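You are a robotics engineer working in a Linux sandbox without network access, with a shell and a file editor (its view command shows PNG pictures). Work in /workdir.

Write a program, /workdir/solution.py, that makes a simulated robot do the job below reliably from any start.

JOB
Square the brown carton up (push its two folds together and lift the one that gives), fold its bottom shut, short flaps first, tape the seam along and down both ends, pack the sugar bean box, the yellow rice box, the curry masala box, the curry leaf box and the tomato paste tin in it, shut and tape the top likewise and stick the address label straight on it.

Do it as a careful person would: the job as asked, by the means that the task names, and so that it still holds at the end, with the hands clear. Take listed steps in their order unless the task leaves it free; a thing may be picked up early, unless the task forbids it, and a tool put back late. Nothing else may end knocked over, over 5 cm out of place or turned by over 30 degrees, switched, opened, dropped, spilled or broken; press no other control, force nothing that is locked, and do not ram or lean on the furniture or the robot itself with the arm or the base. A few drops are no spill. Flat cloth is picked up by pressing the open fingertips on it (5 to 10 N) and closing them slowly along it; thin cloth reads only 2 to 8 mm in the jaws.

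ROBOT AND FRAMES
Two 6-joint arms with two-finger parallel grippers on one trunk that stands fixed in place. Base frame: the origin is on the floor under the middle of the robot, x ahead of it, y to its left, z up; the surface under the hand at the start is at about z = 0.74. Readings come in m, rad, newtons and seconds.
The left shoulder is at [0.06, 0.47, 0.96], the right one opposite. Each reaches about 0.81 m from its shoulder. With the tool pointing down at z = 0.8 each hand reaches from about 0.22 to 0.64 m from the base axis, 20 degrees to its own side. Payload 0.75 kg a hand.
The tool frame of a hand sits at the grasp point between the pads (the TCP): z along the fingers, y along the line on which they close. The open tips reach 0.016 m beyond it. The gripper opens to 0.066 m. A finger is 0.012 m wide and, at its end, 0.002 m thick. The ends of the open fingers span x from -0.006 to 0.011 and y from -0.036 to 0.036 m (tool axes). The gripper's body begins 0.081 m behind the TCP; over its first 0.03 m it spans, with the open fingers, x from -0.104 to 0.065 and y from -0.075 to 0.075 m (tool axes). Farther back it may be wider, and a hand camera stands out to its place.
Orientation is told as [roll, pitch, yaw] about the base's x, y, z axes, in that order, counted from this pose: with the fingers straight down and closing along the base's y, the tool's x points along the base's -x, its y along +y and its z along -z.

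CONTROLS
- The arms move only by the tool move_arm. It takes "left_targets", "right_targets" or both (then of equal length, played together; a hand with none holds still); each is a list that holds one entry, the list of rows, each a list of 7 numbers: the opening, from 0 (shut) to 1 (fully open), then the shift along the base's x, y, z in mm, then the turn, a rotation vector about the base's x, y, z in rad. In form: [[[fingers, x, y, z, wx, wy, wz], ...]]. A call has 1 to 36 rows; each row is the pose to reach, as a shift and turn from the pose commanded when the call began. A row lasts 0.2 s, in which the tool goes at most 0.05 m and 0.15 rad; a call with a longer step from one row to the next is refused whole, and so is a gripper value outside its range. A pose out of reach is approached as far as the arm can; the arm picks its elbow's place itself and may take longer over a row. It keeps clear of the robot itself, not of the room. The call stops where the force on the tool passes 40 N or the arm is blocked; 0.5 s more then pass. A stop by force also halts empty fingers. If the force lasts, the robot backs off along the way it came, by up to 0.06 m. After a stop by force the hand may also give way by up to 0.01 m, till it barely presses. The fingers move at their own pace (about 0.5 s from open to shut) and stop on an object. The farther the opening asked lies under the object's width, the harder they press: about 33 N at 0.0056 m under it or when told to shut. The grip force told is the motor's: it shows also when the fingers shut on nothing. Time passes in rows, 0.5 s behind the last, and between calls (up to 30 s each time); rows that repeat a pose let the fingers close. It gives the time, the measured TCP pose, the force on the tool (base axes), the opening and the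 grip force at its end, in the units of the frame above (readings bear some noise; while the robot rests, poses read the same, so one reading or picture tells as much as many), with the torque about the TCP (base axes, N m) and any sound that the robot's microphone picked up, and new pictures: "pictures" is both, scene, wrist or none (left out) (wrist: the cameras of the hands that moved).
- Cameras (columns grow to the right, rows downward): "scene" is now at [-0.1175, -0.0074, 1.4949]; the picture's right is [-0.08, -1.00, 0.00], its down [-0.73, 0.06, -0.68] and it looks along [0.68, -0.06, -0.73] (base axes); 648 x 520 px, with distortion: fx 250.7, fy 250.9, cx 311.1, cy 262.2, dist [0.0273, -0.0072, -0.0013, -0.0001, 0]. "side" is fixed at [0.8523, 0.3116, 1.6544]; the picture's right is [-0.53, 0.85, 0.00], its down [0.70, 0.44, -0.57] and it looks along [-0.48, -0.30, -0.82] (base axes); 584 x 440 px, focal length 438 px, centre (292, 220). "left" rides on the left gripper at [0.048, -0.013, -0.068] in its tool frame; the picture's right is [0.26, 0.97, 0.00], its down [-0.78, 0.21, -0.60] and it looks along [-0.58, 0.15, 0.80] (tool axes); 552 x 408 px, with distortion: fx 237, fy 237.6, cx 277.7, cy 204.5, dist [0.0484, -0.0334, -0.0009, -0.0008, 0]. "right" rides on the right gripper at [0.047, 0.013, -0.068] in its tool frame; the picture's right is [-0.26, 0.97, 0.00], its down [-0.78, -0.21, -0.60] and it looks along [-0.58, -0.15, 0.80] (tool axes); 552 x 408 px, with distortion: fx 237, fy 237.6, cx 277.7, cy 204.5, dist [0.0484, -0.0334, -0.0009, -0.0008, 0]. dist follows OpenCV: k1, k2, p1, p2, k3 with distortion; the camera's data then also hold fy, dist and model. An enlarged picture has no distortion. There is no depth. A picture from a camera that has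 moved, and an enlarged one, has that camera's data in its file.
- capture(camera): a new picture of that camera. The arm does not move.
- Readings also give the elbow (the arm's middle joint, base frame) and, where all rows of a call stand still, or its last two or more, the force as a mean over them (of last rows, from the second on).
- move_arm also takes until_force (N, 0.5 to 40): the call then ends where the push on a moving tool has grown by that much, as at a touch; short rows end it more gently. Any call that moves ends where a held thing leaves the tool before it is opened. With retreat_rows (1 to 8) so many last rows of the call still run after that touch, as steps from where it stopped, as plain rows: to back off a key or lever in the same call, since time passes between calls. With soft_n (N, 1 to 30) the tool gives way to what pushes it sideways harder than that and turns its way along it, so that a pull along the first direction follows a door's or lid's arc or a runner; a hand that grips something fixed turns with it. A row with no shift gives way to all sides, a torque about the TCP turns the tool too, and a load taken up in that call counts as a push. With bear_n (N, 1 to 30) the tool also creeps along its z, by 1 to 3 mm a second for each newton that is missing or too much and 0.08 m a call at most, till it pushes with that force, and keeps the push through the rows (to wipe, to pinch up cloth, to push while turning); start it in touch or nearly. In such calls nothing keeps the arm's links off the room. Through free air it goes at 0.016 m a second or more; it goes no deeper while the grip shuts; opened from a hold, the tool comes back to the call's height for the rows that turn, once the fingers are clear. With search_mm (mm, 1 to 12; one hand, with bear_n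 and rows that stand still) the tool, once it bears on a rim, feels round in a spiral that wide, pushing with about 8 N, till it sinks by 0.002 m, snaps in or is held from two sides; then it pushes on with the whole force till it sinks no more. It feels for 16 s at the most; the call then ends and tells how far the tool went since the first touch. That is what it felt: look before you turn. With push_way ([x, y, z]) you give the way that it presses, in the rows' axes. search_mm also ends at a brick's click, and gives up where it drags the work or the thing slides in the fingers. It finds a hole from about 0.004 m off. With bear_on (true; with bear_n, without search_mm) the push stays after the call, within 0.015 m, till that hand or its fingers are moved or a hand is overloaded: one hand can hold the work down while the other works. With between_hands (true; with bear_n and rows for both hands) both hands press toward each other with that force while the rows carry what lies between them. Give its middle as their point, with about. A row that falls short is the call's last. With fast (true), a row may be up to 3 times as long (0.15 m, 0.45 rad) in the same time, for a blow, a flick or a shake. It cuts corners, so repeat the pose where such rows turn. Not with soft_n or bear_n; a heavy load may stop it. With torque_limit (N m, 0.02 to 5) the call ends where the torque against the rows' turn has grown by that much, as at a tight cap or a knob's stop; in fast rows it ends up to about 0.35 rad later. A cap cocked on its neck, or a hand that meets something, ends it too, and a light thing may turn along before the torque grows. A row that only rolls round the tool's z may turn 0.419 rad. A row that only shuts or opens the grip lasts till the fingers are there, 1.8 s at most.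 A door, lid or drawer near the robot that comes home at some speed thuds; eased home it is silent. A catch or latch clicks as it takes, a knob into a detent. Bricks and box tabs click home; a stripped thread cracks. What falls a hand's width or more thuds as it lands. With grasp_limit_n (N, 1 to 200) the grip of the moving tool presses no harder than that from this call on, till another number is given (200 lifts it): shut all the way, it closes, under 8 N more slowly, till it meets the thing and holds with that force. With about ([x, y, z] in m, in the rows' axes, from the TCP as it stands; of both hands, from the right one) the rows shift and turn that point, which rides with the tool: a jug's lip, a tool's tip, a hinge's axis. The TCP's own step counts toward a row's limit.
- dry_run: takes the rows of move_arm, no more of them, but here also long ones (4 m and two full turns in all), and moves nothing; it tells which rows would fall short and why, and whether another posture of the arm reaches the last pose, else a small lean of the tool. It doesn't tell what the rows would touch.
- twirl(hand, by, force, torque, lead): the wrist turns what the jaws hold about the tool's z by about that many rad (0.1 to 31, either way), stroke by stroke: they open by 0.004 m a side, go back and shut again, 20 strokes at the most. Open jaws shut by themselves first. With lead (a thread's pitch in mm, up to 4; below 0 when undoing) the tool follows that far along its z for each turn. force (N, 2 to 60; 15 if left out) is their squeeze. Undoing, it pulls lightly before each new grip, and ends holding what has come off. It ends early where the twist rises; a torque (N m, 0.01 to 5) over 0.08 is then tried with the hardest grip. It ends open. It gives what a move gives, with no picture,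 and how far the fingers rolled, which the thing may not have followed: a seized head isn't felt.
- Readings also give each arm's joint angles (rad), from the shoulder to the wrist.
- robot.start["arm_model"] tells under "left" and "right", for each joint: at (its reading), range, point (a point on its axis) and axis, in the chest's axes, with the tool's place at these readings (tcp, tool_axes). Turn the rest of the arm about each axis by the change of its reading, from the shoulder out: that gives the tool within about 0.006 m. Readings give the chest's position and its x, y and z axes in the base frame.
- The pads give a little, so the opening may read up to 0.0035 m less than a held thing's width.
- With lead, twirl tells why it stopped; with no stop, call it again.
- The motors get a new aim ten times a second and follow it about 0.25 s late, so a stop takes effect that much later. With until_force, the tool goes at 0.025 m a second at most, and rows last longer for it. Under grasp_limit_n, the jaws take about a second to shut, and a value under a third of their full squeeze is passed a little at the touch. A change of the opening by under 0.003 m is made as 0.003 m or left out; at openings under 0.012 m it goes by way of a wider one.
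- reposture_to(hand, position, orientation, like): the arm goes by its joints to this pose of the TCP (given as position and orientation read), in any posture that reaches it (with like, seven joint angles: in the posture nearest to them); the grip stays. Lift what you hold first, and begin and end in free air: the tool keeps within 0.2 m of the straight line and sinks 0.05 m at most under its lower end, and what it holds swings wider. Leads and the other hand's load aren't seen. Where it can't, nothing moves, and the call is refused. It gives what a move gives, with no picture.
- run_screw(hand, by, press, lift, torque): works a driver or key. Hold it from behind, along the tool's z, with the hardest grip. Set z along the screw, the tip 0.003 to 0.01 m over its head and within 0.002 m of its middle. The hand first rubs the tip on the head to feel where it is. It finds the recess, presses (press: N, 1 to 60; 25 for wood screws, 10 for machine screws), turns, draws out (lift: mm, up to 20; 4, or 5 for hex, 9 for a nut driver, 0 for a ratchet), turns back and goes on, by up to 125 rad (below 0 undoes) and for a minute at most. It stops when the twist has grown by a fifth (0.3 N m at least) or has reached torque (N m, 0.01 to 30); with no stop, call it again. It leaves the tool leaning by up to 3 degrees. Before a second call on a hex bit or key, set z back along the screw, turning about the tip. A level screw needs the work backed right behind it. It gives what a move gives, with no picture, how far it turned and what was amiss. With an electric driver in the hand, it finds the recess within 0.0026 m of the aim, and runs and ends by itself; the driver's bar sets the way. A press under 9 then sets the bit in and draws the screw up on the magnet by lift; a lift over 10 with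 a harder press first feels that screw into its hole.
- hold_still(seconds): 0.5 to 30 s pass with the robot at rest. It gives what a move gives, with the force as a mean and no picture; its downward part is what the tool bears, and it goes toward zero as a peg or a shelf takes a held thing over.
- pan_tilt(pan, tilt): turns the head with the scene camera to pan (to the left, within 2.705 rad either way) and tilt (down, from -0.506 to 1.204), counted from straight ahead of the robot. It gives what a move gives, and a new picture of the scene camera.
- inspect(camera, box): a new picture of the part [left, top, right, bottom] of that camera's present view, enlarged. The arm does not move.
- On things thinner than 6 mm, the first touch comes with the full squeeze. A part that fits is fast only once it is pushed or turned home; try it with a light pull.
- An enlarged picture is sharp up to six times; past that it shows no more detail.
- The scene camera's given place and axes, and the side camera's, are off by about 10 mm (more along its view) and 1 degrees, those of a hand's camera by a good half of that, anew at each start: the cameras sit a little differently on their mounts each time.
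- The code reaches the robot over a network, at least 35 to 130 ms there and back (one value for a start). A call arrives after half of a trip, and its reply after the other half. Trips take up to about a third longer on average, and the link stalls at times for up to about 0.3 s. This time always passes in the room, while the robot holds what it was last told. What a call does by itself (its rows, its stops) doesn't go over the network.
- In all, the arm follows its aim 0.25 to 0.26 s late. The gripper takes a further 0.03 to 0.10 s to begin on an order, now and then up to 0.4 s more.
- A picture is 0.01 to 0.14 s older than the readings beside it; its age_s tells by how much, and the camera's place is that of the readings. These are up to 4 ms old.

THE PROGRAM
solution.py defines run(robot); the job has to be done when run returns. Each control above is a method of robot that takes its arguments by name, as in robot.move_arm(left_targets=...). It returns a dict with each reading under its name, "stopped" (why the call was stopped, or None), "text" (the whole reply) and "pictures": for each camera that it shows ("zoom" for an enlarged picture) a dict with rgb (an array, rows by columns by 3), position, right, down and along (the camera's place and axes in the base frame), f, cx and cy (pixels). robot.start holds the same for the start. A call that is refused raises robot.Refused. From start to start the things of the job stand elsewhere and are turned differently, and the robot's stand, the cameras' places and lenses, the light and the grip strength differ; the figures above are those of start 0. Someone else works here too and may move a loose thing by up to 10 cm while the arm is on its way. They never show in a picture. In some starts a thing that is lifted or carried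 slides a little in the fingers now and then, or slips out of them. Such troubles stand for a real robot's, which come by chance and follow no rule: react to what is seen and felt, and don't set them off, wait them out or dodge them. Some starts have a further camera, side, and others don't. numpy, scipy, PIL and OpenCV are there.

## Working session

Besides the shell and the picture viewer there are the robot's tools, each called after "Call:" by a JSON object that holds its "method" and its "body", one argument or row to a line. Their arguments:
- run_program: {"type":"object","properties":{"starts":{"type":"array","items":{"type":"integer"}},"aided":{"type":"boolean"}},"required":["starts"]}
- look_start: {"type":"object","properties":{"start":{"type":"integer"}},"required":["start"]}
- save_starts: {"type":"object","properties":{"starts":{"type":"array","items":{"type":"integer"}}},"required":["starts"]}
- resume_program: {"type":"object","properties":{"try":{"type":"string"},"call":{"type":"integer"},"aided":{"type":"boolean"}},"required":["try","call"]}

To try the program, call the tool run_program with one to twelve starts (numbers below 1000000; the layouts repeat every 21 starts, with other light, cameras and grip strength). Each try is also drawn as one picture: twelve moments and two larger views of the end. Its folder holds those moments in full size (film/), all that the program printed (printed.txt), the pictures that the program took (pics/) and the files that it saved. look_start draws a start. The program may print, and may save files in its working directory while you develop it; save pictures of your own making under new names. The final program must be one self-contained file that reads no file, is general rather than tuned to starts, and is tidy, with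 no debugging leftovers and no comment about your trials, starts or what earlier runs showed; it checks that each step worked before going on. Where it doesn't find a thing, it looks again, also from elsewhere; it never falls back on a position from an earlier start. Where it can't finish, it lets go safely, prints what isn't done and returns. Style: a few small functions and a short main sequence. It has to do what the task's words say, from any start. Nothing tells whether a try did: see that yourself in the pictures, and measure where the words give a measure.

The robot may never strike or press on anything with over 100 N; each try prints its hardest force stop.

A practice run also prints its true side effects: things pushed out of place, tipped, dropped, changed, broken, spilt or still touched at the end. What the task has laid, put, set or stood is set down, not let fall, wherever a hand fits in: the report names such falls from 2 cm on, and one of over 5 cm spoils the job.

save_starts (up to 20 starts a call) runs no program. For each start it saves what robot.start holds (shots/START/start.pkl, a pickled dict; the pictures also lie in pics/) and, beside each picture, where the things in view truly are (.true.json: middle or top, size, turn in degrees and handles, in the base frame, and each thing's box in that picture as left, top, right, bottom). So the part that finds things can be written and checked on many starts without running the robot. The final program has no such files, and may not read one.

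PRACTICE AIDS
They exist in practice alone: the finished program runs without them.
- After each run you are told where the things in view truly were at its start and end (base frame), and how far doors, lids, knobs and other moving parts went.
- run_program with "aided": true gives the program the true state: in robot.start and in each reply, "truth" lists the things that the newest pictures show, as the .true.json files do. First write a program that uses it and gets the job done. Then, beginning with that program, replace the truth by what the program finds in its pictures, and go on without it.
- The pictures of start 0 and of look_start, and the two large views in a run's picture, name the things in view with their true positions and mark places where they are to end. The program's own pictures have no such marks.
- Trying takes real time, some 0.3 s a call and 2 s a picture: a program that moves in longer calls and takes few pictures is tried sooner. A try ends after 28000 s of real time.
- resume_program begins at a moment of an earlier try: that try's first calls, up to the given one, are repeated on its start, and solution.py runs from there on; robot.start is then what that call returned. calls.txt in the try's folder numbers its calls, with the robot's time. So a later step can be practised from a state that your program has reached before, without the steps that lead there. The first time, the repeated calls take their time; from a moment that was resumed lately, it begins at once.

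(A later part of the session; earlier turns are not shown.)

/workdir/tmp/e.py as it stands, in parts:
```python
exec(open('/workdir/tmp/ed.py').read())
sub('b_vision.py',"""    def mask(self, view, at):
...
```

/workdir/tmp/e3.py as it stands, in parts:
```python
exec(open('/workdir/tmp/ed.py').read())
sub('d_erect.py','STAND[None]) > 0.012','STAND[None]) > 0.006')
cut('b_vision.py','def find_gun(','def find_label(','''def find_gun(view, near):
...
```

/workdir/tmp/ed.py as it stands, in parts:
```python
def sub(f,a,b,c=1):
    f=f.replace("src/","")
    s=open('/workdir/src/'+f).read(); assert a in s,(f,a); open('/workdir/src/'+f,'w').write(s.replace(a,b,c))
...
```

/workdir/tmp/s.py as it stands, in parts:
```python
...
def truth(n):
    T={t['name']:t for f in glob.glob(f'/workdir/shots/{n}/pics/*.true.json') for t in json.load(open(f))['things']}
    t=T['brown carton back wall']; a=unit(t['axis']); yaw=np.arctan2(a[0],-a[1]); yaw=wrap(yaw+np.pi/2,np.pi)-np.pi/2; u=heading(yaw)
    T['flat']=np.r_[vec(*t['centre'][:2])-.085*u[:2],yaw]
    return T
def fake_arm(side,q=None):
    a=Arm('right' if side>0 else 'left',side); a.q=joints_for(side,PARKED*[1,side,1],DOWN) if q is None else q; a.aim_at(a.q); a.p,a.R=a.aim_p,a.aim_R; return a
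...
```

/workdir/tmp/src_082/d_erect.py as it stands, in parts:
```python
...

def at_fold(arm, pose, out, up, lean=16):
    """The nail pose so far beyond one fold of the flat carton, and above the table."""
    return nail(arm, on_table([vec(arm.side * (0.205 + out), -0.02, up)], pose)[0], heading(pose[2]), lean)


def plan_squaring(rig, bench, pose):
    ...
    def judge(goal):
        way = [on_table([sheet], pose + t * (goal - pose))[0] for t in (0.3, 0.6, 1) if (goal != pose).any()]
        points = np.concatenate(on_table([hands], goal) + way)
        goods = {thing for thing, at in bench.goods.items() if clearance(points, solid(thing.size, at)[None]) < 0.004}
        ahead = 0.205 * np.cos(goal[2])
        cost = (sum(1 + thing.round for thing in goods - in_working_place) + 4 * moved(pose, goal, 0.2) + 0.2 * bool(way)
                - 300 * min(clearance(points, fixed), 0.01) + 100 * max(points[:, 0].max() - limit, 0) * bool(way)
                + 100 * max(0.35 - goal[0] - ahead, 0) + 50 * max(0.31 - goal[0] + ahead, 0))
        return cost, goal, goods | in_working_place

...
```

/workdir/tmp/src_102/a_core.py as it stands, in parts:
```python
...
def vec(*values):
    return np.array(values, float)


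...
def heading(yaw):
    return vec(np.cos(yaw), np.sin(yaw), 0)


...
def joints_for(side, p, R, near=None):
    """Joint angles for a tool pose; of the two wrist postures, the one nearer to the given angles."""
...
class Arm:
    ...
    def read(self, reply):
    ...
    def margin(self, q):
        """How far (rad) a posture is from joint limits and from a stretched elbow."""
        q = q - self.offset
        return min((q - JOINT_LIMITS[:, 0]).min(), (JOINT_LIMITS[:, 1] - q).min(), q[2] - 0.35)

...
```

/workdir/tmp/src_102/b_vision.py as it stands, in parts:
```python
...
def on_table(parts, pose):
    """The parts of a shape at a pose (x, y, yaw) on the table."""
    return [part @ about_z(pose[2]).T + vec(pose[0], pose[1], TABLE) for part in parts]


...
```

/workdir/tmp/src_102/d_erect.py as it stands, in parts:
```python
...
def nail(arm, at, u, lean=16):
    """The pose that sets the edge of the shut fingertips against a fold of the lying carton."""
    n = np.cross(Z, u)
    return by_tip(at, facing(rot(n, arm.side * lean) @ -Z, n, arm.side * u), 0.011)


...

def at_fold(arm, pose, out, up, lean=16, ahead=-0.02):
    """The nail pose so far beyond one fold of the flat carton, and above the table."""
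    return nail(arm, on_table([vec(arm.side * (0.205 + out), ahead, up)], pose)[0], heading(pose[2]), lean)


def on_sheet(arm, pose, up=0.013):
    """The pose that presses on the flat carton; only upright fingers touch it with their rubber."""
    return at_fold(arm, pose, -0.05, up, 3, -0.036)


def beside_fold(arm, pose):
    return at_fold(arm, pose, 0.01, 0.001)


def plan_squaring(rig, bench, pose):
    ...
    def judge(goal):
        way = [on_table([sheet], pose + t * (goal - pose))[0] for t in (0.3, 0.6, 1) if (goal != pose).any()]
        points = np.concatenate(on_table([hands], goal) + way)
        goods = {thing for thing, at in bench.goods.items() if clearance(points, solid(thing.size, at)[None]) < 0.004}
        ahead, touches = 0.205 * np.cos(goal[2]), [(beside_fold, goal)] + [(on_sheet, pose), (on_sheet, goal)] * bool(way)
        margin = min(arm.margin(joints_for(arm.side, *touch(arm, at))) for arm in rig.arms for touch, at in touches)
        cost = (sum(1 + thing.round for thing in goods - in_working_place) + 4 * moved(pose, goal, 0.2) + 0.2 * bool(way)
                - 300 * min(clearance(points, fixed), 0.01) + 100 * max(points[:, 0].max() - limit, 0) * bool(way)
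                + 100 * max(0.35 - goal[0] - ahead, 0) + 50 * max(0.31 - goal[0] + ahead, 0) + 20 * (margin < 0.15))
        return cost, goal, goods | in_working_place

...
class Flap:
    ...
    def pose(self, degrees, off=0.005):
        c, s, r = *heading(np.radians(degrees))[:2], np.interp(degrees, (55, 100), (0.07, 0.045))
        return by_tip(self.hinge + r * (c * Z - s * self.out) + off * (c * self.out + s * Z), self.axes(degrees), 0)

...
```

```bash
cd /workdir && cat > tmp/l4.py <<'EOF'
exec(open('/workdir/tmp/s.py').read())
L,R=fake_arm(-1),fake_arm(1)
for n in range(20):
    P=truth(n)['flat']
    print(n,P,'L on',joints_for(-1,*on_sheet(L,P))[3:],'L bes',joints_for(-1,*beside_fold(L,P))[3:],'R on',joints_for(1,*on_sheet(R,P))[3:],'R bes',joints_for(1,*beside_fold(R,P))[3:], [round(float(a.margin(joints_for(a.side,*f(a,P)))),2) for a in (L,R) for f in (on_sheet,beside_fold)])
EOF
python3 tmp/l4.py; python3 tmp/room1.py; ls runs | grep -E "start(4|25|46|67|88|109)$"
```

```text
0 [ 0.364 -0.113 -1.411] L on [0.024 0.872 2.76 ] L bes [0.333 0.421 2.348] R on [0.086 0.6   1.875] R bes [0.522 0.584 1.18 ] [0.29, 0.67, 0.82, 0.77]
1 [ 0.426  0.04  -1.571] L on [0.062 0.735 2.179] L bes [0.495 0.564 1.553] R on [0.049 0.858 2.329] R bes [0.426 0.593 1.805] [0.67, 0.7, 0.54, 0.62]
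2 [ 0.375 -0.095 -1.411] L on [0.028 0.848 2.718] L bes [0.368 0.417 2.263] R on [0.081 0.637 1.908] R bes [0.506 0.602 1.244] [0.33, 0.69, 0.78, 0.74]
3 [ 0.316 -0.025 -1.481] L on [0.04  0.645 2.634] L bes [0.65  0.294 1.841] R on [0.068 0.602 2.268] R bes [0.65  0.422 1.435] [0.42, 0.8, 0.78, 0.82]
4 [ 0.368 -0.105 -1.224] L on [0.009 0.851 3.013] L bes [0.171 0.333 2.785] R on [0.082 0.687 1.668] R bes [0.415 0.745 1.134] [0.04, 0.27, 0.74, 0.65]
5 [ 0.464  0.001 -1.42 ] L on [0.046 0.819 2.409] L bes [0.45  0.525 1.852] R on [0.058 0.93  2.02 ] R bes [0.379 0.803 1.571] [0.58, 0.67, 0.48, 0.5]
6 [ 0.378 -0.138 -1.471] L on [0.027 0.962 2.681] L bes [0.315 0.518 2.294] R on [0.089 0.581 1.866] R bes [0.534 0.572 1.151] [0.37, 0.6, 0.84, 0.78]
7 [ 0.346 -0.058 -1.752] L on [0.055 0.81  2.239] L bes [0.452 0.596 1.678] R on [0.053 0.538 2.546] R bes [0.901 0.262 1.448] [0.59, 0.65, 0.5, 0.63]
8 [ 0.404 -0.013 -1.389] L on [0.04  0.73  2.575] L bes [0.521 0.383 1.932] R on [0.064 0.794 2.025] R bes [0.437 0.684 1.482] [0.48, 0.76, 0.62, 0.62]
9 [ 0.49  -0.067 -1.681] L on [0.048 1.106 2.15 ] L bes [0.336 0.877 1.772] R on [0.058 0.793 2.194] R bes [0.458 0.604 1.623] [0.3, 0.39, 0.61, 0.65]
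10 [ 0.323 -0.049 -1.731] L on [0.055 0.75  2.295] L bes [0.499 0.523 1.669] R on [0.051 0.523 2.59 ] R bes [0.978 0.237 1.411] [0.65, 0.7, 0.46, 0.59]
11 [ 0.376 -0.01  -1.571] L on [0.054 0.721 2.355] L bes [0.53  0.473 1.69 ] R on [0.058 0.69  2.317] R bes [0.556 0.466 1.615] [0.68, 0.74, 0.71, 0.76]
12 [ 0.406 -0.057 -1.309] L on [0.026 0.802 2.757] L bes [0.39  0.366 2.276] R on [0.071 0.775 1.836] R bes [0.413 0.755 1.321] [0.29, 0.73, 0.65, 0.6]
13 [ 0.379 -0.129 -1.591] L on [0.037 0.966 2.504] L bes [0.357 0.595 2.071] R on [0.085 0.549 2.051] R bes [0.633 0.473 1.21 ] [0.43, 0.57, 0.86, 0.79]
14 [ 0.424  0.023 -1.601] L on [0.06  0.763 2.177] L bes [0.476 0.588 1.58 ] R on [0.05  0.815 2.344] R bes [0.453 0.552 1.783] [0.64, 0.67, 0.58, 0.66]
15 [ 0.51  -0.124 -1.45 ] L on [0.033 1.227 2.502] L bes [0.283 0.769 2.175] R on [0.066 0.876 1.772] R bes [0.367 0.877 1.34 ] [0.17, 0.4, 0.55, 0.49]
16 [ 0.425 -0.013 -1.581] L on [0.053 0.813 2.27 ] L bes [0.452 0.585 1.71 ] R on [0.057 0.767 2.249] R bes [0.481 0.558 1.646] [0.59, 0.65, 0.64, 0.68]
17 [ 0.342 -0.011 -1.591] L on [0.054 0.676 2.391] L bes [0.584 0.422 1.659] R on [0.056 0.632 2.408] R bes [0.646 0.382 1.597] [0.66, 0.78, 0.64, 0.82]
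18 [ 0.456 -0.016 -1.369] L on [0.04  0.819 2.521] L bes [0.441 0.475 1.976] R on [0.061 0.909 1.936] R bes [0.378 0.826 1.489] [0.53, 0.68, 0.51, 0.5]
19 [ 0.426  0.008 -1.641] L on [0.059 0.803 2.151] L bes [0.448 0.633 1.594] R on [0.05  0.783 2.368] R bes [0.477 0.516 1.775] [0.6, 0.64, 0.61, 0.69]
0 [ 0.364 -0.113 -1.411] [0. 0. 0.] ['aside', 'aside', 'rice[0.28 0.33]:10', 'leaf[0.45 0.2 ]:10', 'paste[ 0.25 -0.4 ]:10'] 1.9 1.7
1 [ 0.426  0.04  -1.571] [0. 0. 0.] ['aside', 'rice[0.43 0.46]:10', 'masala[0.52 0.3 ]:10', 'leaf[0.6 0.2]:10', 'paste[ 0.32 -0.24]:10'] 1.6 2.7
2 [ 0.375 -0.095 -1.411] [0. 0. 0.] ['bean[0.29 0.22]:10', 'rice[0.46 0.32]:10', 'masala[0.5  0.19]:10', 'leaf[0.29 0.38]:10', 'paste[ 0.29 -0.35]:10'] 1.8 2.9
3 [ 0.316 -0.025 -1.481] [ 0.02 -0.02  0.  ] ['bean[0.28 0.25]:10', 'rice[0.28 0.37]:10', 'masala[0.4  0.41]:10', 'leaf[0.45 0.26]:10', 'paste[ 0.26 -0.3 ]:10'] 1.9 2.7
4 [ 0.368 -0.105 -1.224] [0. 0. 0.] ['bean[0.27 0.28]:10', 'rice[0.38 0.42]:10', 'masala[0.59 0.07]:10', 'leaf[0.43 0.28]:10', 'paste[ 0.27 -0.34]:10'] 1.6 2.3
5 [ 0.464  0.001 -1.42 ] [-0.04  -0.04  -0.175] ['bean[0.43 0.27]:10', 'rice[0.27 0.24]:10', 'masala[0.32 0.42]:10', 'leaf[0.44 0.43]:10', 'paste[ 0.24 -0.34]:10'] 1.7 2.9
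6 [ 0.378 -0.138 -1.471] [ 0.     0.    -0.087] ['bean[0.46 0.33]:10', 'rice[0.3  0.21]:10', 'masala[0.44 0.18]:10', 'leaf[0.28 0.3 ]:10', 'paste[ 0.26 -0.39]:10'] 1.9 3.1
7 [ 0.346 -0.058 -1.752] [0.02  0.02  0.175] ['bean[0.28 0.28]:10', 'rice[0.4  0.44]:10', 'masala[0.58 0.08]:10', 'leaf[0.47 0.27]:10', 'paste[ 0.27 -0.31]:10'] 1.7 2.4
8 [ 0.404 -0.013 -1.389] [ 0.     0.    -0.087] ['bean[0.27 0.27]:10', 'rice[0.32 0.43]:10', 'masala[0.47 0.28]:10', 'leaf[0.5  0.39]:10', 'paste[ 0.27 -0.28]:10'] 1.7 2.7
9 [ 0.49  -0.067 -1.681] [-0.04   0.06  -0.087] ['aside', 'rice[0.31 0.38]:10', 'masala[0.44 0.35]:10', 'leaf[0.58 0.32]:10', 'paste[ 0.31 -0.28]:10'] 1.9 2.1
10 [ 0.323 -0.049 -1.731] [0.04  0.    0.175] ['bean[0.26 0.24]:10', 'rice[0.41 0.36]:10', 'masala[0.55 0.12]:10', 'leaf[0.42 0.26]:10', 'paste[ 0.27 -0.37]:10'] 1.7 2.6
11 [ 0.376 -0.01  -1.571] [0. 0. 0.] ['bean[0.26 0.3 ]:10', 'rice[0.34 0.42]:10', 'masala[0.46 0.36]:10', 'leaf[0.56 0.13]:10', 'paste[ 0.27 -0.28]:10'] 1.7 2.5
12 [ 0.406 -0.057 -1.309] [-0.04   0.    -0.087] ['bean[0.33 0.24]:10', 'rice[0.54 0.29]:10', 'masala[0.58 0.14]:10', 'leaf[0.41 0.38]:10', 'paste[ 0.32 -0.33]:10'] 1.6 2.5
13 [ 0.379 -0.129 -1.591] [0. 0. 0.] ['bean[0.49 0.28]:10', 'rice[0.34 0.19]:10', 'masala[0.58 0.12]:10', 'leaf[ 0.6  -0.09]:8', 'paste[ 0.29 -0.44]:10'] 1.8 3.4
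14 [ 0.424  0.023 -1.601] [0. 0. 0.] ['bean[0.35 0.32]:10', 'rice[0.36 0.45]:10', 'masala[0.63 0.12]:10', 'leaf[0.46 0.39]:10', 'paste[ 0.26 -0.26]:10'] 1.8 2.4
15 [ 0.51  -0.124 -1.45 ] [-0.04   0.04  -0.262] ['aside', 'bean[0.37 0.17]:1', 'rice[0.38 0.26]:10', 'leaf[0.51 0.33]:10', 'paste[ 0.35 -0.36]:10'] 1.6 3.0
16 [ 0.425 -0.013 -1.581] [ 0.   -0.04  0.  ] ['aside', 'bean[0.37 0.28]:10', 'rice[0.28 0.45]:10', 'masala[0.66 0.18]:9', 'leaf[0.51 0.32]:10'] 1.8 1.6
17 [ 0.342 -0.011 -1.591] [0.    0.02  0.087] ['bean[0.3  0.34]:10', 'rice[0.27 0.48]:10', 'masala[0.38 0.48]:10', 'leaf[0.43 0.36]:10', 'paste[ 0.23 -0.25]:10'] 1.8 2.9
18 [ 0.456 -0.016 -1.369] [-0.04   0.    -0.175] ['bean[0.27 0.26]:10', 'rice[0.43 0.41]:10', 'masala[0.43 0.28]:10', 'leaf[0.32 0.38]:10', 'paste[ 0.25 -0.31]:10'] 1.6 2.5
19 [ 0.426  0.008 -1.641] [0. 0. 0.] ['bean[0.33 0.27]:10', 'rice[0.36 0.43]:10', 'masala[0.66 0.2 ]:7', 'leaf[0.55 0.34]:10', 'paste[ 0.31 -0.32]:10'] 1.8 2.3
069_start4
070_start4
074_start4
076_start4
077_start4
080_start25
082_start46
086_start46
091_start67
092_start88
095_start109
```

```bash
cd /workdir && cp -r src tmp/src_106 && cat > tmp/e1.py <<'EOF'
exec(open('/workdir/tmp/ed.py').read())
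sub('d_erect.py','''def at_fold(arm, pose, out, up, lean=16, ahead=-0.02):
    """The nail pose so far beyond one fold of the flat carton, and above the table."""
    return nail(arm, on_table([vec(arm.side * (0.205 + out), ahead, up)], pose)[0], heading(pose[2]), lean)
''','''def at_fold(arm, pose, out, up, lean=16):
    """The nail pose so far beyond one fold of the flat carton, and above the table."""
    return nail(arm, on_table([vec(arm.side * (0.205 + out), -0.02, up)], pose)[0], heading(pose[2]), lean)
''')
sub('d_erect.py','''    return at_fold(arm, pose, -0.05, up, 3, -0.036)
''','''    return nail(arm, on_table([vec(arm.side * 0.155, -0.036, up)], pose)[0], -Y, 3)
''')
sub('d_erect.py','''        ahead, touches = 0.205 * np.cos(goal[2]), [(beside_fold, goal)] + [(on_sheet, pose), (on_sheet, goal)] * bool(way)
        margin = min(arm.margin(joints_for(arm.side, *touch(arm, at))) for arm in rig.arms for touch, at in touches)
''','''        ahead = 0.205 * np.cos(goal[2])
        touches = [(beside_fold, goal, 0.38)] + [(on_sheet, pose, 0.08), (on_sheet, goal, 0.08)] * bool(way)
        cramped = any(arm.margin(joints_for(arm.side, *touch(arm, at))) < least for arm in rig.arms for touch, at, least in touches)
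''')
sub('d_erect.py','20 * (margin < 0.15))','20 * cramped)')
EOF
python3 tmp/e1.py && python3 tmp/room1.py | cut -c1-70; python3 tmp/l4.py | cut -c1-60,150-
```

```text
0 [ 0.364 -0.113 -1.411] [0. 0. 0.] ['aside', 'aside', 'rice[0.28 0.33
1 [ 0.426  0.04  -1.571] [0. 0. 0.] ['aside', 'rice[0.43 0.46]:10', 'm
2 [ 0.375 -0.095 -1.411] [0. 0. 0.] ['bean[0.29 0.22]:10', 'rice[0.46 
3 [ 0.316 -0.025 -1.481] [ 0.02 -0.02  0.  ] ['bean[0.28 0.25]:10', 'r
4 [ 0.368 -0.105 -1.224] [ 0.04   0.1   -0.262] ['bean[0.27 0.28]:10',
5 [ 0.464  0.001 -1.42 ] [-0.04  -0.04  -0.175] ['bean[0.43 0.27]:10',
6 [ 0.378 -0.138 -1.471] [ 0.     0.    -0.087] ['bean[0.46 0.33]:10',
7 [ 0.346 -0.058 -1.752] [0.02  0.02  0.175] ['bean[0.28 0.28]:10', 'r
8 [ 0.404 -0.013 -1.389] [ 0.     0.    -0.087] ['bean[0.27 0.27]:10',
9 [ 0.49  -0.067 -1.681] [-0.04   0.06  -0.087] ['aside', 'rice[0.31 0
10 [ 0.323 -0.049 -1.731] [0.04  0.    0.175] ['bean[0.26 0.24]:10', '
11 [ 0.376 -0.01  -1.571] [0. 0. 0.] ['bean[0.26 0.3 ]:10', 'rice[0.34
12 [ 0.406 -0.057 -1.309] [-0.04   0.    -0.087] ['bean[0.33 0.24]:10'
13 [ 0.379 -0.129 -1.591] [0. 0. 0.] ['bean[0.49 0.28]:10', 'rice[0.34
14 [ 0.424  0.023 -1.601] [0. 0. 0.] ['bean[0.35 0.32]:10', 'rice[0.36
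15 [ 0.51  -0.124 -1.45 ] [-0.04   0.04  -0.262] ['aside', 'bean[0.37 
16 [ 0.425 -0.013 -1.581] [ 0.   -0.04  0.  ] ['aside', 'bean[0.37 0.2
17 [ 0.342 -0.011 -1.591] [0.    0.02  0.087] ['bean[0.3  0.34]:10', '
18 [ 0.456 -0.016 -1.369] [-0.04   0.    -0.175] ['bean[0.27 0.26]:10'
19 [ 0.426  0.008 -1.641] [0. 0. 0.] ['bean[0.33 0.27]:10', 'rice[0.36
0 [ 0.364 -0.113 -1.411] L on [0.035 0.881 2.587] L bes [0.37]
1 [ 0.426  0.04  -1.571] L on [0.062 0.735 2.179] L bes [0.4]
2 [ 0.375 -0.095 -1.411] L on [0.038 0.856 2.545] L bes [0.34]
3 [ 0.316 -0.025 -1.481] L on [0.047 0.65  2.534] L bes [0.6]
4 [ 0.368 -0.105 -1.224] L on [0.032 0.863 2.635] L bes [0.15]
5 [ 0.464  0.001 -1.42 ] L on [0.054 0.831 2.248] L bes [0.4]
6 [ 0.378 -0.138 -1.471] L on [0.033 0.968 2.575] L bes [0.3]
7 [ 0.346 -0.058 -1.752] L on [0.046 0.796 2.433] L bes [0.4]
8 [ 0.404 -0.013 -1.389] L on [0.052 0.742 2.377] L bes [0.52]
9 [ 0.49  -0.067 -1.681] L on [0.045 1.094 2.264] L bes [0.35]
10 [ 0.323 -0.049 -1.731] L on [0.046 0.738 2.468] L bes [0.9]
11 [ 0.376 -0.01  -1.571] L on [0.054 0.721 2.355] L bes [0.76]
12 [ 0.406 -0.057 -1.309] L on [0.043 0.816 2.473] L bes [0.6]
13 [ 0.379 -0.129 -1.591] L on [0.036 0.965 2.525] L bes [0.79]
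14 [ 0.424  0.023 -1.601] L on [0.059 0.761 2.209] L bes [0.66]
15 [ 0.51  -0.124 -1.45 ] L on [0.038 1.241 2.377] L bes [0.9]
16 [ 0.425 -0.013 -1.581] L on [0.053 0.812 2.281] L bes [0.68]
17 [ 0.342 -0.011 -1.591] L on [0.053 0.674 2.413] L bes [0.82]
18 [ 0.456 -0.016 -1.369] L on [0.051 0.833 2.306] L bes [0.5]
19 [ 0.426  0.008 -1.641] L on [0.056 0.797 2.225] L bes [0.69]
```

```bash
cd /workdir && cat src/e_tape.py
```

```text
# ---------------------------------------------------------------- taping

ROLLER = vec(0.232, -0.036, 0.003)
GUN_WIDTH, GUN_DEPTH = 0.022, 0.029
CARRY = vec(0.2, -0.45, 2.3, 0, 0.5, -2.6)

# Places of the roller: along the seam, above it, the handle's lean, and a shift and cant that offset the arm's sideways give.
BEFORE_WALL = (-0.016, -0.04, 3)
ON_FAR_WALL = [(0.016, up, 3, 0.004) for up in (-0.04, -0.012)]
ON_SEAM = [(along, -0.011, lean, -0.006, cant) for along, lean, cant in ((0.08, 10, 3.3), (0.16, 15, 3.3), (0.24, 25, 2.5))]
ROUND_NEAR_EDGE = [(0.256, -0.002, 25), (0.27, -0.004, 30), (0.274, -0.008, 45), (0.266, -0.016, 58), (0.248, -0.016, 58)]
ON_NEAR_WALL = [(0.226, -0.018, 58), (0.226, -0.035, 58), (0.226, -0.058, 57),
                (0.228, -0.058, 50), (0.231, -0.058, 44), (0.234, -0.058, 38), (0.238, -0.058, 32)]
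OFF_WALL = [(0.29, -0.045, 35), (0.31, 0.03, 50)]


class Held:
    """A thing in a hand, with its origin and axes in the tool's."""

    def tool_pose(self, origin, axes):
        R = axes @ self.axes.T
        return origin - R @ self.origin, R


class Gun(Held):
    """The tape gun, for the right hand. Its axes: along the handle, towards the roll, and up as it lies."""

    def __init__(self, rig, eyes):
        self.rig, self.eyes, self.arm = rig, eyes, rig.right
        self.pose = self.home = self.side = None
        self.touched = False

    def seek(self):
        """Find the gun; its home is where someone else last put it."""
        last = vec(0.42, -0.36, TABLE) if self.pose is None else on_table([0.06 * X], self.pose)[0]
        pose, self.side = self.eyes.seek('tape gun', find_gun, 0.3, [last], PLACES[::-1])
        if self.home is None or (not self.touched and moved(self.pose, pose, 0.05) > 0.025):
            self.home = pose
        self.pose, self.touched = pose, False
        log('gun lies', pose, self.side, 'home', self.home); self.rig.thing('gun')  #D

    @staticmethod
    def roomy(pose):
        """The pose, moved ahead if the leaning hand would have no room between the gun and the robot's stand."""
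        return pose + (0.335 - pose[0]) * heading(pose[2]) if pose[0] < 0.32 else pose

    def lead_by_handle(self, way, speed):
        """Pinch the handle from above at the first pose of a way, either way round, follow the way and let go."""
        rig, arm = self.rig, self.arm
        ways = [[(p, R @ about_z(about)) for p, R in [(way[0][0] - 0.06 * way[0][1][:, 2], way[0][1])] + way] for about in (0, np.pi)]
        way = max(ways, key=lambda way: min(arm.posture(way)[1], 0.2))
        rig.reach(arm, way, 0.8, height=1.03)
        self.touched = True
        closing = way[1][1][:, 1]
        rig.pinch({arm: way[1:2]}, GUN_WIDTH * norm(closing[:2]) + GUN_DEPTH * abs(closing[2]))
        rig.move({arm: way[2:]}, speed=speed, spin=0.5)
        rig.show('led', arm); rig.snap(); rig.thing('gun')  #D
        let_go(rig, arm)
        self.seek()

    def turn_over(self, goal):
        """Lift the gun by its handle's end till it hangs, turn it, and tip it over its roller to lie hub up, heading for the goal."""
        def hand(at, yaw, lean=0):
            return at, about_z(yaw) @ rot(Y, -lean) @ DOWN

        arm, length, start = self.arm, 0.283, on_table([vec(-0.04, 0, GUN_LEVEL)], self.pose)[0]
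        end = on_table([vec((0.28 - goal[0]) / np.cos(goal[2]), 0, GUN_LEVEL + 0.004)], goal)[0]
        half_turn, high = np.pi * (self.side < 0), TABLE + length + 0.05
        arc = [hand(end + length * ((1 - np.cos(a)) * heading(goal[2]) + (np.sin(a) - 0.1 * np.sin(a) ** 4) * Z), goal[2], 25 * np.sin(a))
               for a in np.radians(np.linspace(90, 0, 10))]
        lifted, middle = (arm.within(vec(*at[:2], high), 0.45) for at in (start, (start + arc[0][0]) / 2))
        stretch = np.arcsin(min(norm(start - arm.within(start, 0.55)) / 0.2, 0.7)) * np.cross(arm.outward(start), Z)
        spin = wrap(goal[2] + half_turn - self.pose[2])
        self.lead_by_handle([(start, turn(stretch) @ hand(start, self.pose[2])[1]), hand(lifted, self.pose[2])]
                            + [hand(middle, self.pose[2] + t * spin) for t in (0.25, 0.5, 0.75, 1)]
                            + [(p, R @ about_z(half_turn)) for p, R in [(vec(*arc[0][0][:2], high), arc[0][1])] + arc], 0.07)

    def bring(self, goal):
        """Get the lying gun to a pose, hub up."""
        if self.side < 0 or abs(wrap(goal[2] - self.pose[2])) > 0.7 or norm((self.pose - self.arm.shoulder)[:2]) > 0.56:
            self.turn_over(goal)
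        if self.side > 0 and moved(self.pose, goal, 0.05) > 0.015:
            self.lead_by_handle([(vec(*pose[:2], TABLE + GUN_LEVEL), about_z(pose[2]) @ DOWN) for pose in (self.pose, goal)], 0.04)
        if self.side < 0 or moved(self.pose, goal, 0.05) > 0.025:
            raise Failed('the tape gun did not get to its place')

    def bring_home(self):
        self.seek()
        self.bring(self.home)

    def upright(self, box, along, up, lean, across=0.0, cant=0.0):
        """The tool pose for a place of the roller, counted from the far end of the seam."""
        axes = rot(box.m, cant) @ rot(box.w, -lean) @ np.column_stack([-Z, -box.m, -box.w])
        return self.tool_pose(box.at(along - 0.122, across, up + 0.0025) - axes @ ROLLER, axes)

    def roller(self, p, R):
        return p + R @ (self.origin + self.axes @ ROLLER)

    def lag(self, way):
        arm = self.arm
        return (self.roller(arm.aim_p, arm.aim_R) - self.roller(arm.p, arm.R)) @ way

    def lying(self, pose):
        """The hand's pose on the lying gun, and a posture above it from which the wrist can turn the gun upright."""
        origin, axes = vec(*pose[:2], TABLE + GUN_LEVEL), about_z(pose[2])
        for tilt in (0, 3, -3, 6, -6, 9, -9, 12, -12):
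            p, R = self.tool_pose(origin, rot(axes[:, 0], tilt) @ axes)
            q, margin = self.arm.posture([(p + 0.05 * Z, R), (p, R)], lambda q: q[3] + q[5] < 0)
            if margin > 0.07:
                return p, R, q
        raise Failed('the tape gun is out of reach')

    def take(self):
        """Grip the handle leaning, so that it comes to rest against the palm."""
        rig, arm = self.rig, self.arm
        self.seek()
        self.bring(self.roomy(self.home))
        self.axes = tool(rot(Y, -44) @ -Z, -Y).T
        self.origin = self.axes @ vec(-0.04, 0, 0.006)
        p, R, q = self.lying(self.pose)
        rig.go(arm, grip=0.8)
        rig.assume(arm, CARRY)
        rig.assume(arm, q)
        rig.go(arm, p, R, speed=0.08, free=True)
        seen, support = track_gun(self.eyes.scene(vec(*self.pose[:2], TABLE) + 0.06 * heading(self.pose[2]), 0.2), self.pose)
        log('gun at hand', self.pose, seen, round(support, 2)); rig.thing('gun')  #D
        if support < 0.3 or moved(self.pose, seen, 0.05) > 0.015:
            raise Failed('the tape gun has been moved')
        self.touched = True
        rig.pinch({arm: [(p, R)]}, GUN_WIDTH)
        arm.load = (4.0, self.origin + self.axes @ vec(0.11, 0.005, 0))
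        rig.shift(arm, 0.05 * Z, speed=0.06)
        rig.sweep(arm, CARRY)
        self.origin, self.axes = rot(Y, -5) @ self.origin, rot(Y, -5) @ self.axes
        if not arm.holds(GUN_WIDTH):
            raise Failed('the tape gun slipped')

    def measure(self):
        """See how the gun has settled in the fingers; gives how much of its outline was found."""
        arm = self.arm

        def held(x):
            return turn(x[3:]) @ self.origin + x[:3], turn(x[3:]) @ self.axes

        def shape(x):
            origin, axes = held(x)
            return [arm.p + (origin + part @ axes.T) @ arm.R.T for part in GUN_RED]

        view = self.eyes.scene(np.concatenate(shape(np.zeros(6))).mean(0), 0.2)
        x, support = fit([view], [view.colour(*RED, value=0.15)], shape, np.zeros(6), vec(0.004, 0.002, 0.004, 0.01, 0.1, 0.01),
                         (0.025, 0.012, 0.006, 0.004))
        dbg_gun(self, view, shape(x), held(x), x, support)  #D
        self.origin, self.axes = held(x)
        return support

    def put_down(self):
        rig, arm = self.rig, self.arm
        p, R, q = self.lying(self.roomy(self.home))
        rig.sweep(arm, CARRY)
        rig.sweep(arm, q)
        rig.go(arm, p + 0.012 * Z, speed=0.06, free=True)
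        rig.settle(arm)
        with contextlib.suppress(Failed):
            rig.go(arm, p - 0.003 * Z, speed=0.03)
            arm.load = NO_LOAD
            rig.go(arm, p)
        arm.load = NO_LOAD
        rig.snap(); rig.thing('gun'); rig.show('down', arm)  #D
        rig.go(arm, grip=0.8, hold=2)
        rig.shift(arm, 0.06 * Z, speed=0.08)
        rig.park(arm)


def roll(gun, box, points, into=0 * X, press=0.0, least=-0.001):
    """Take the roller through points, pressing into a face so that the hand is held back by at least so much."""
    rig, arm, deeper = gun.rig, gun.arm, 0.0

    def to(point):
        p, R = gun.upright(box, *point)
        rig.go(arm, p + deeper * into, R, speed=0.04, spin=0.4, hold=1)
        dbg_roll(gun, box, point)  #D
        if norm(gun.lag(np.eye(3))) > 0.04:
            raise Failed('the roller is stuck')

    to(points[0])
    if gun.lag(into) < least:
        raise Failed('the roller does not bear on the carton')
    missing = press - gun.lag(into)
    if missing > 0.001:
        deeper = min(missing + 0.001, 0.01)
        to(points[0])
    for point in points[1:]:
        to(point)


def climb_edge(gun, box):
    """Roll up over the far edge and bear down just behind it, since the tape parts where it is left to span a long gap.

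    The carton may have slid where its wall is felt late, and the soft arm may hang low."""
    wall, hang = (gun.roller(gun.arm.p, gun.arm.R) - box.at(-0.122)) @ box.m, np.clip(gun.lag(Z), 0, 0.01)
    landing = 0.007 + max(wall, 0) / 2
    roll(gun, box, [(wall + 0.016, hang - 0.003, 4), (landing, 0.018 + hang / 2, 8)])
    roll(gun, box, [(landing + 0.011, *ON_SEAM[0][1:]), ON_SEAM[0]], -Z, 0.017, least=0.008)


def start_tape(rig, box, gun):
    """Roll the tape up the far wall and onto the seam, while the left hand holds the flaps."""
    p, R = gun.upright(box, -0.034, -0.04, 3)
    rig.sweep(gun.arm, joints_for(gun.arm.side, vec(p[0] - 0.05, p[1] - 0.17, max(p[2] + 0.04, 1.08)), R))
    gun.measure()
    rig.go(gun.arm, *gun.upright(box, -0.034, -0.04, 3), speed=0.1, free=True)
    rig.settle(gun.arm)
    if gun.measure() < 0.3:
        raise Failed('the tape gun does not sit right in the hand')
    rig.sounds = ''
    roll(gun, box, [BEFORE_WALL])
    roll(gun, box, ON_FAR_WALL, box.m, 0.021, least=0.003)
    climb_edge(gun, box)
    if 'rip' not in rig.sounds or 'snap' in rig.sounds:
        raise Failed('the tape did not take hold')


def finish_tape(rig, box, gun):
    """Roll the tape along the seam and down the near wall and cut it; the left hand makes way and pins the carton."""
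    left = rig.left
    pin, R = by_tip(box.at(-0.03, 0.058, 0.0025), facing(-Z - 0.4 * box.w - 0.1 * box.m, box.m, box.w), 0)
    rig.shift(left, 0.05 * Z, speed=0.06)
    rig.shift(left, 0.2 * box.w + 0.04 * Z)
    rig.glide(left, pin + 0.06 * Z + 0.17 * box.w + 0.08 * box.m, R)
    roll(gun, box, ON_SEAM, -Z, 0.017)
    rig.go(left, pin + 0.03 * Z, free=True)
    rig.go(left, pin - 0.016 * Z, speed=0.05)
    roll(gun, box, ROUND_NEAR_EDGE)
    torn = 'snap' in rig.sounds
    roll(gun, box, ON_NEAR_WALL, -box.m, 0.016)
    roll(gun, box, OFF_WALL)
    if torn:
        raise Failed('the tape tore')


def leave_seam(rig, box, gun):
    """Lift both hands off the carton and bring the gun round to its side."""
    left, right = rig.arms
    roller = gun.roller(right.p, right.R) - box.at(-LENGTH / 2)
    behind_wall = roller @ box.m < 0 and roller[2] < 0
    off = -0.15 * box.w - (0.02 + right.lag(box.m)) * box.m if behind_wall else np.clip(0.09 - roller[2], 0, 0.09) * Z
    rig.move({left: [(left.aim_p + 0.095 * Z,)], right: [(right.aim_p + off,)]}, speed=0.08)
    rig.park(left)
    rig.go(right, vec(0.36, -0.28, 1.17), gun.upright(box, 0, 0, 3)[1])


def tape_shows(view, box, end):
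    """Whether the wall at one end of the seam (1 near, -1 far) has the tape's stronger colour well down."""
    def saturation(down, *across):
        points = [box.at(end * (LENGTH + CARD) / 2, side * a, -down) for a in across for side in (1, -1)]
        return np.median(sample(view.saturation, view.project(vec(*points))))

    log('tape', end, [round(float(saturation(d, 0.004, 0.012) - saturation(d, 0.05, 0.06)), 2) for d in (0.005, 0.015, 0.025, 0.035, 0.045, 0.055, 0.065)]); dbg_wall(view, box, end)  #D
    return all(saturation(down, 0.004, 0.012) > saturation(down, 0.05, 0.06) + 0.06 for down in (0.015, 0.03))


def check_tape(job, shape):
    job.see(shape, (90, 90), (90, 55))
    box = Box(job.carton, RIMS[shape])
    dbg_tape(job, shape)  #D
    view = job.eyes.scene(box.top, 0.2)
    log('shut', round(float(box.lightness(view, 0)), 2))  #D
    if box.lightness(view, 0) < 1:
        raise Failed('the tape does not hold the flaps')
    far = job.eyes.glance(job.rig.right, box.at(-LENGTH / 2, 0, -0.025), 0.6 * box.m + 0.3 * box.w - 0.8 * Z, 0.2)
    if not tape_shows(view, box, 1) & tape_shows(far, box, -1):
        raise Failed('the tape does not run down both ends')


def see_held(job, shape):
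    """Where the carton stands while the left hand holds it shut, since the hand may have shoved it."""
    view = job.eyes.scene(Box(job.carton, RIMS[shape]).top, 0.3)
    seen, support = fit([view], [card_mask(view)], shape, np.r_[job.carton[:3], SHUT[:2]], vec(0.02, 0.02, 0.1, 0.01, 0.01))
    log('held', ((seen - job.carton)[:3] * [1000, 1000, 57.3]).round(1), round(support, 2)); job.rig.ang()  #D
    if support > 0.3 and moved(job.carton[:3], seen[:3], 0.12) > 0.009:
        job.carton = seen
    return Box(job.carton, RIMS[shape])


def tape_shut(job, shape):
    """Tape the seam that faces up."""
    rig, gun = job.rig, job.gun
    if rig.parked(rig.left):
        fold_long(job, shape)
    box = see_held(job, shape)
    rig.retry(gun.take, rig.right)
    try:
        if rig.left.lag(-Z) < 0.008:
            rig.shift(rig.left, -0.016 * Z, speed=0.05)
        start_tape(rig, box, gun)
        finish_tape(rig, box, gun)
    finally:
        with contextlib.suppress(Failed):
            leave_seam(rig, box, gun)
        for _ in range(3):
            if rig.right.holds(GUN_WIDTH):
                with contextlib.suppress(Failed):
                    gun.put_down()
        rig.withdraw()
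    check_tape(job, shape)
```

```bash
cd /workdir && ./b.sh None 99 0 && tail -3 solution.py && grep -n "cramped" solution.py | head -3 && cat src/z_dbg.py | head -60
```

```text
    x,s=fit([v],[card_mask(v)],shape,g,vec(.02,.02,.1,.01,.01)); job.rig.keep(v,'still',x=g,shape=shape.__name__); draw(v,'still',shape(x)); log('still',((x-g)[:3]*[1000,1000,57.3]).round(1),round(s,2)); job.rig.ang()
SNAP=0
def run(robot): go(robot,None,99)
1092:        cramped = any(arm.margin(joints_for(arm.side, *touch(arm, at))) < least for arm in rig.arms for touch, at, least in touches)
1095:                + 100 * max(0.35 - goal[0] - ahead, 0) + 50 * max(0.31 - goal[0] + ahead, 0) + 20 * cramped)


# ---- development helpers
import pickle, os, traceback, time
np.set_printoptions(precision=4, suppress=True, linewidth=200)
_log=open('log.txt','w',buffering=1); DBG={}; CUR=[None]
def log(*a): print(*a,file=_log)
Rig0=Rig
class Rig(Rig0):
    n=0; t=0
    def note(s,r):
        s.last=r; s.t=r.get('t',s.t); CUR[0]=s
        if r.get('stopped'): log(f'[{s.n}]  STOP',r['stopped'][:130])
        extra=[l for l in r['text'].split('\n') if not l.startswith(('left_','right_','t:','chest','head','left joints','right joints','stop')) and 'times; it' not in l and l and l!='taken' and not re.fullmatch(r'heard: rip(, rip)*',l)]
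        if extra and s.n: log(f'[{s.n}]  text:',str(extra).replace('out of reach, approached as far as the arm can','')[:200])
        return Rig0.note(s,r)
    def call(s,name,**kw):
        s.n+=1
        try: return Rig0.call(s,name,**kw)
        except s.robot.Refused as e: s.n-=1; log(f'[{s.n}] REFUSED',name,str(e)[:150]); raise
    def trouble(s,e): log(f'[{s.n}] TROUBLE',str(e)[:110],*[f'{t.name}:{t.lineno}' for t in traceback.extract_tb(e.__traceback__)[1:] if t.name not in('<lambda>','retry','move','play','go')]); s.show(); s.call('capture',camera='scene'); s.ang()
    def show(s,tag='',*hs):
        for h in hs or s.arms:
            log(f'[{s.n}] {tag} {h.name[0]} p{np.round(h.p,3)} dp{np.round((h.p-h.aim_p)*1000).astype(int)} dR{np.round(np.degrees(rotvec(h.R@h.aim_R.T)),1)} f{np.round(h.force).astype(int)} w{h.width} q{np.round(h.q,1)}')
    def snap(s,cam='scene'):
        if SNAP or cam is None: return s.call('capture',camera='scene')
    def ang(s,tag=''):
        sh=lambda n:''.join(w[0] if w!='back' else 'k' for w in n.split()[2:])
        if s.last.get('truth'): log(f'[{s.n}]',tag,' '.join(sorted(f"{sh(t['name'])}={t['now']:.0f}" for t in s.last.get('truth',[]) if 'now' in t)),*[(t['centre'],t['yaw'],t['tilt']) for t in s.last.get('truth',[]) if t['name']=='brown carton'])
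    def truth(s,name): return next((t for t in s.last.get('truth') or [] if name in t['name']),None)
    def thing(s,name):
        t=s.truth(name)
        if t: log(f'[{s.n}]',name,[t.get(k) for k in ('centre','yaw','tilt')])
    def keep(s,view,tag,**kw):
        d={k:v for k,v in view.__dict__.items() if k not in('hue','saturation','value','robot')}; d['rgb']=np.uint8(d['rgb'].round())
        pickle.dump(dict(view=d,white=JOB[0].eyes.white,truth=s.last.get('truth'),**kw),open(f'v{s.n:03d}_{tag}.pkl','wb'))
JOB=[None]; THINGS={t.name:t for t in (*GOODS,HANDLE,LABEL)}
def save(job,done):
    class P(pickle.Pickler):
        def persistent_id(s,o):
            if o is job.rig.robot: return ('robot',)
            if o is job.rig.last or isinstance(o,np.ndarray) and o.size>1e5: return ('none',)
            if isinstance(o,Thing): return ('thing',o.name)
            if isinstance(o,type) and globals().get(o.__name__) is o: return ('cls',o.__name__)
    with open(f'ck{job.rig.n}.pkl','wb') as f: P(f).dump((job,done))
    log('checkpoint',job.rig.n,STEPS[done][0],round(job.rig.t),f'cpu {time.process_time():.0f}')
def load(robot,ck):
    class U(pickle.Unpickler):
        def persistent_load(s,i): return robot if i[0]=='robot' else None if i[0]=='none' else THINGS[i[1]] if i[0]=='thing' else globals()[i[1]]
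    job,done=U(open('/workdir/runs/'+ck+'.pkl','rb')).load(); job.rig.note(robot.start)
    for a in job.rig.arms: a.shoulder=SHOULDER*[1,a.side,1]; a.adrift=getattr(a,'adrift',False)
    job.bench.doubted=None
    return job,done+(int(ck[:3])<=82 and done>=2)
def draw(v,name,parts=None,mask=None):
    im=np.clip(v.rgb*1.2,0,255).astype(np.uint8)[...,::-1].copy()
    if mask is not None: cv2.drawContours(im,cv2.findContours(np.uint8(mask),cv2.RETR_LIST,cv2.CHAIN_APPROX_NONE)[0],-1,(0,255,0),1)
    if parts is not None:
        for p in v.project(outline(v,parts)[0]@np.concatenate(parts)): cv2.circle(im,tuple(int(a) for a in p),1,(255,0,255),-1)
    cv2.imwrite(f'{name}{CUR[0].n:03d}.png',im)
def unfold(v,box,W=.0005):
```

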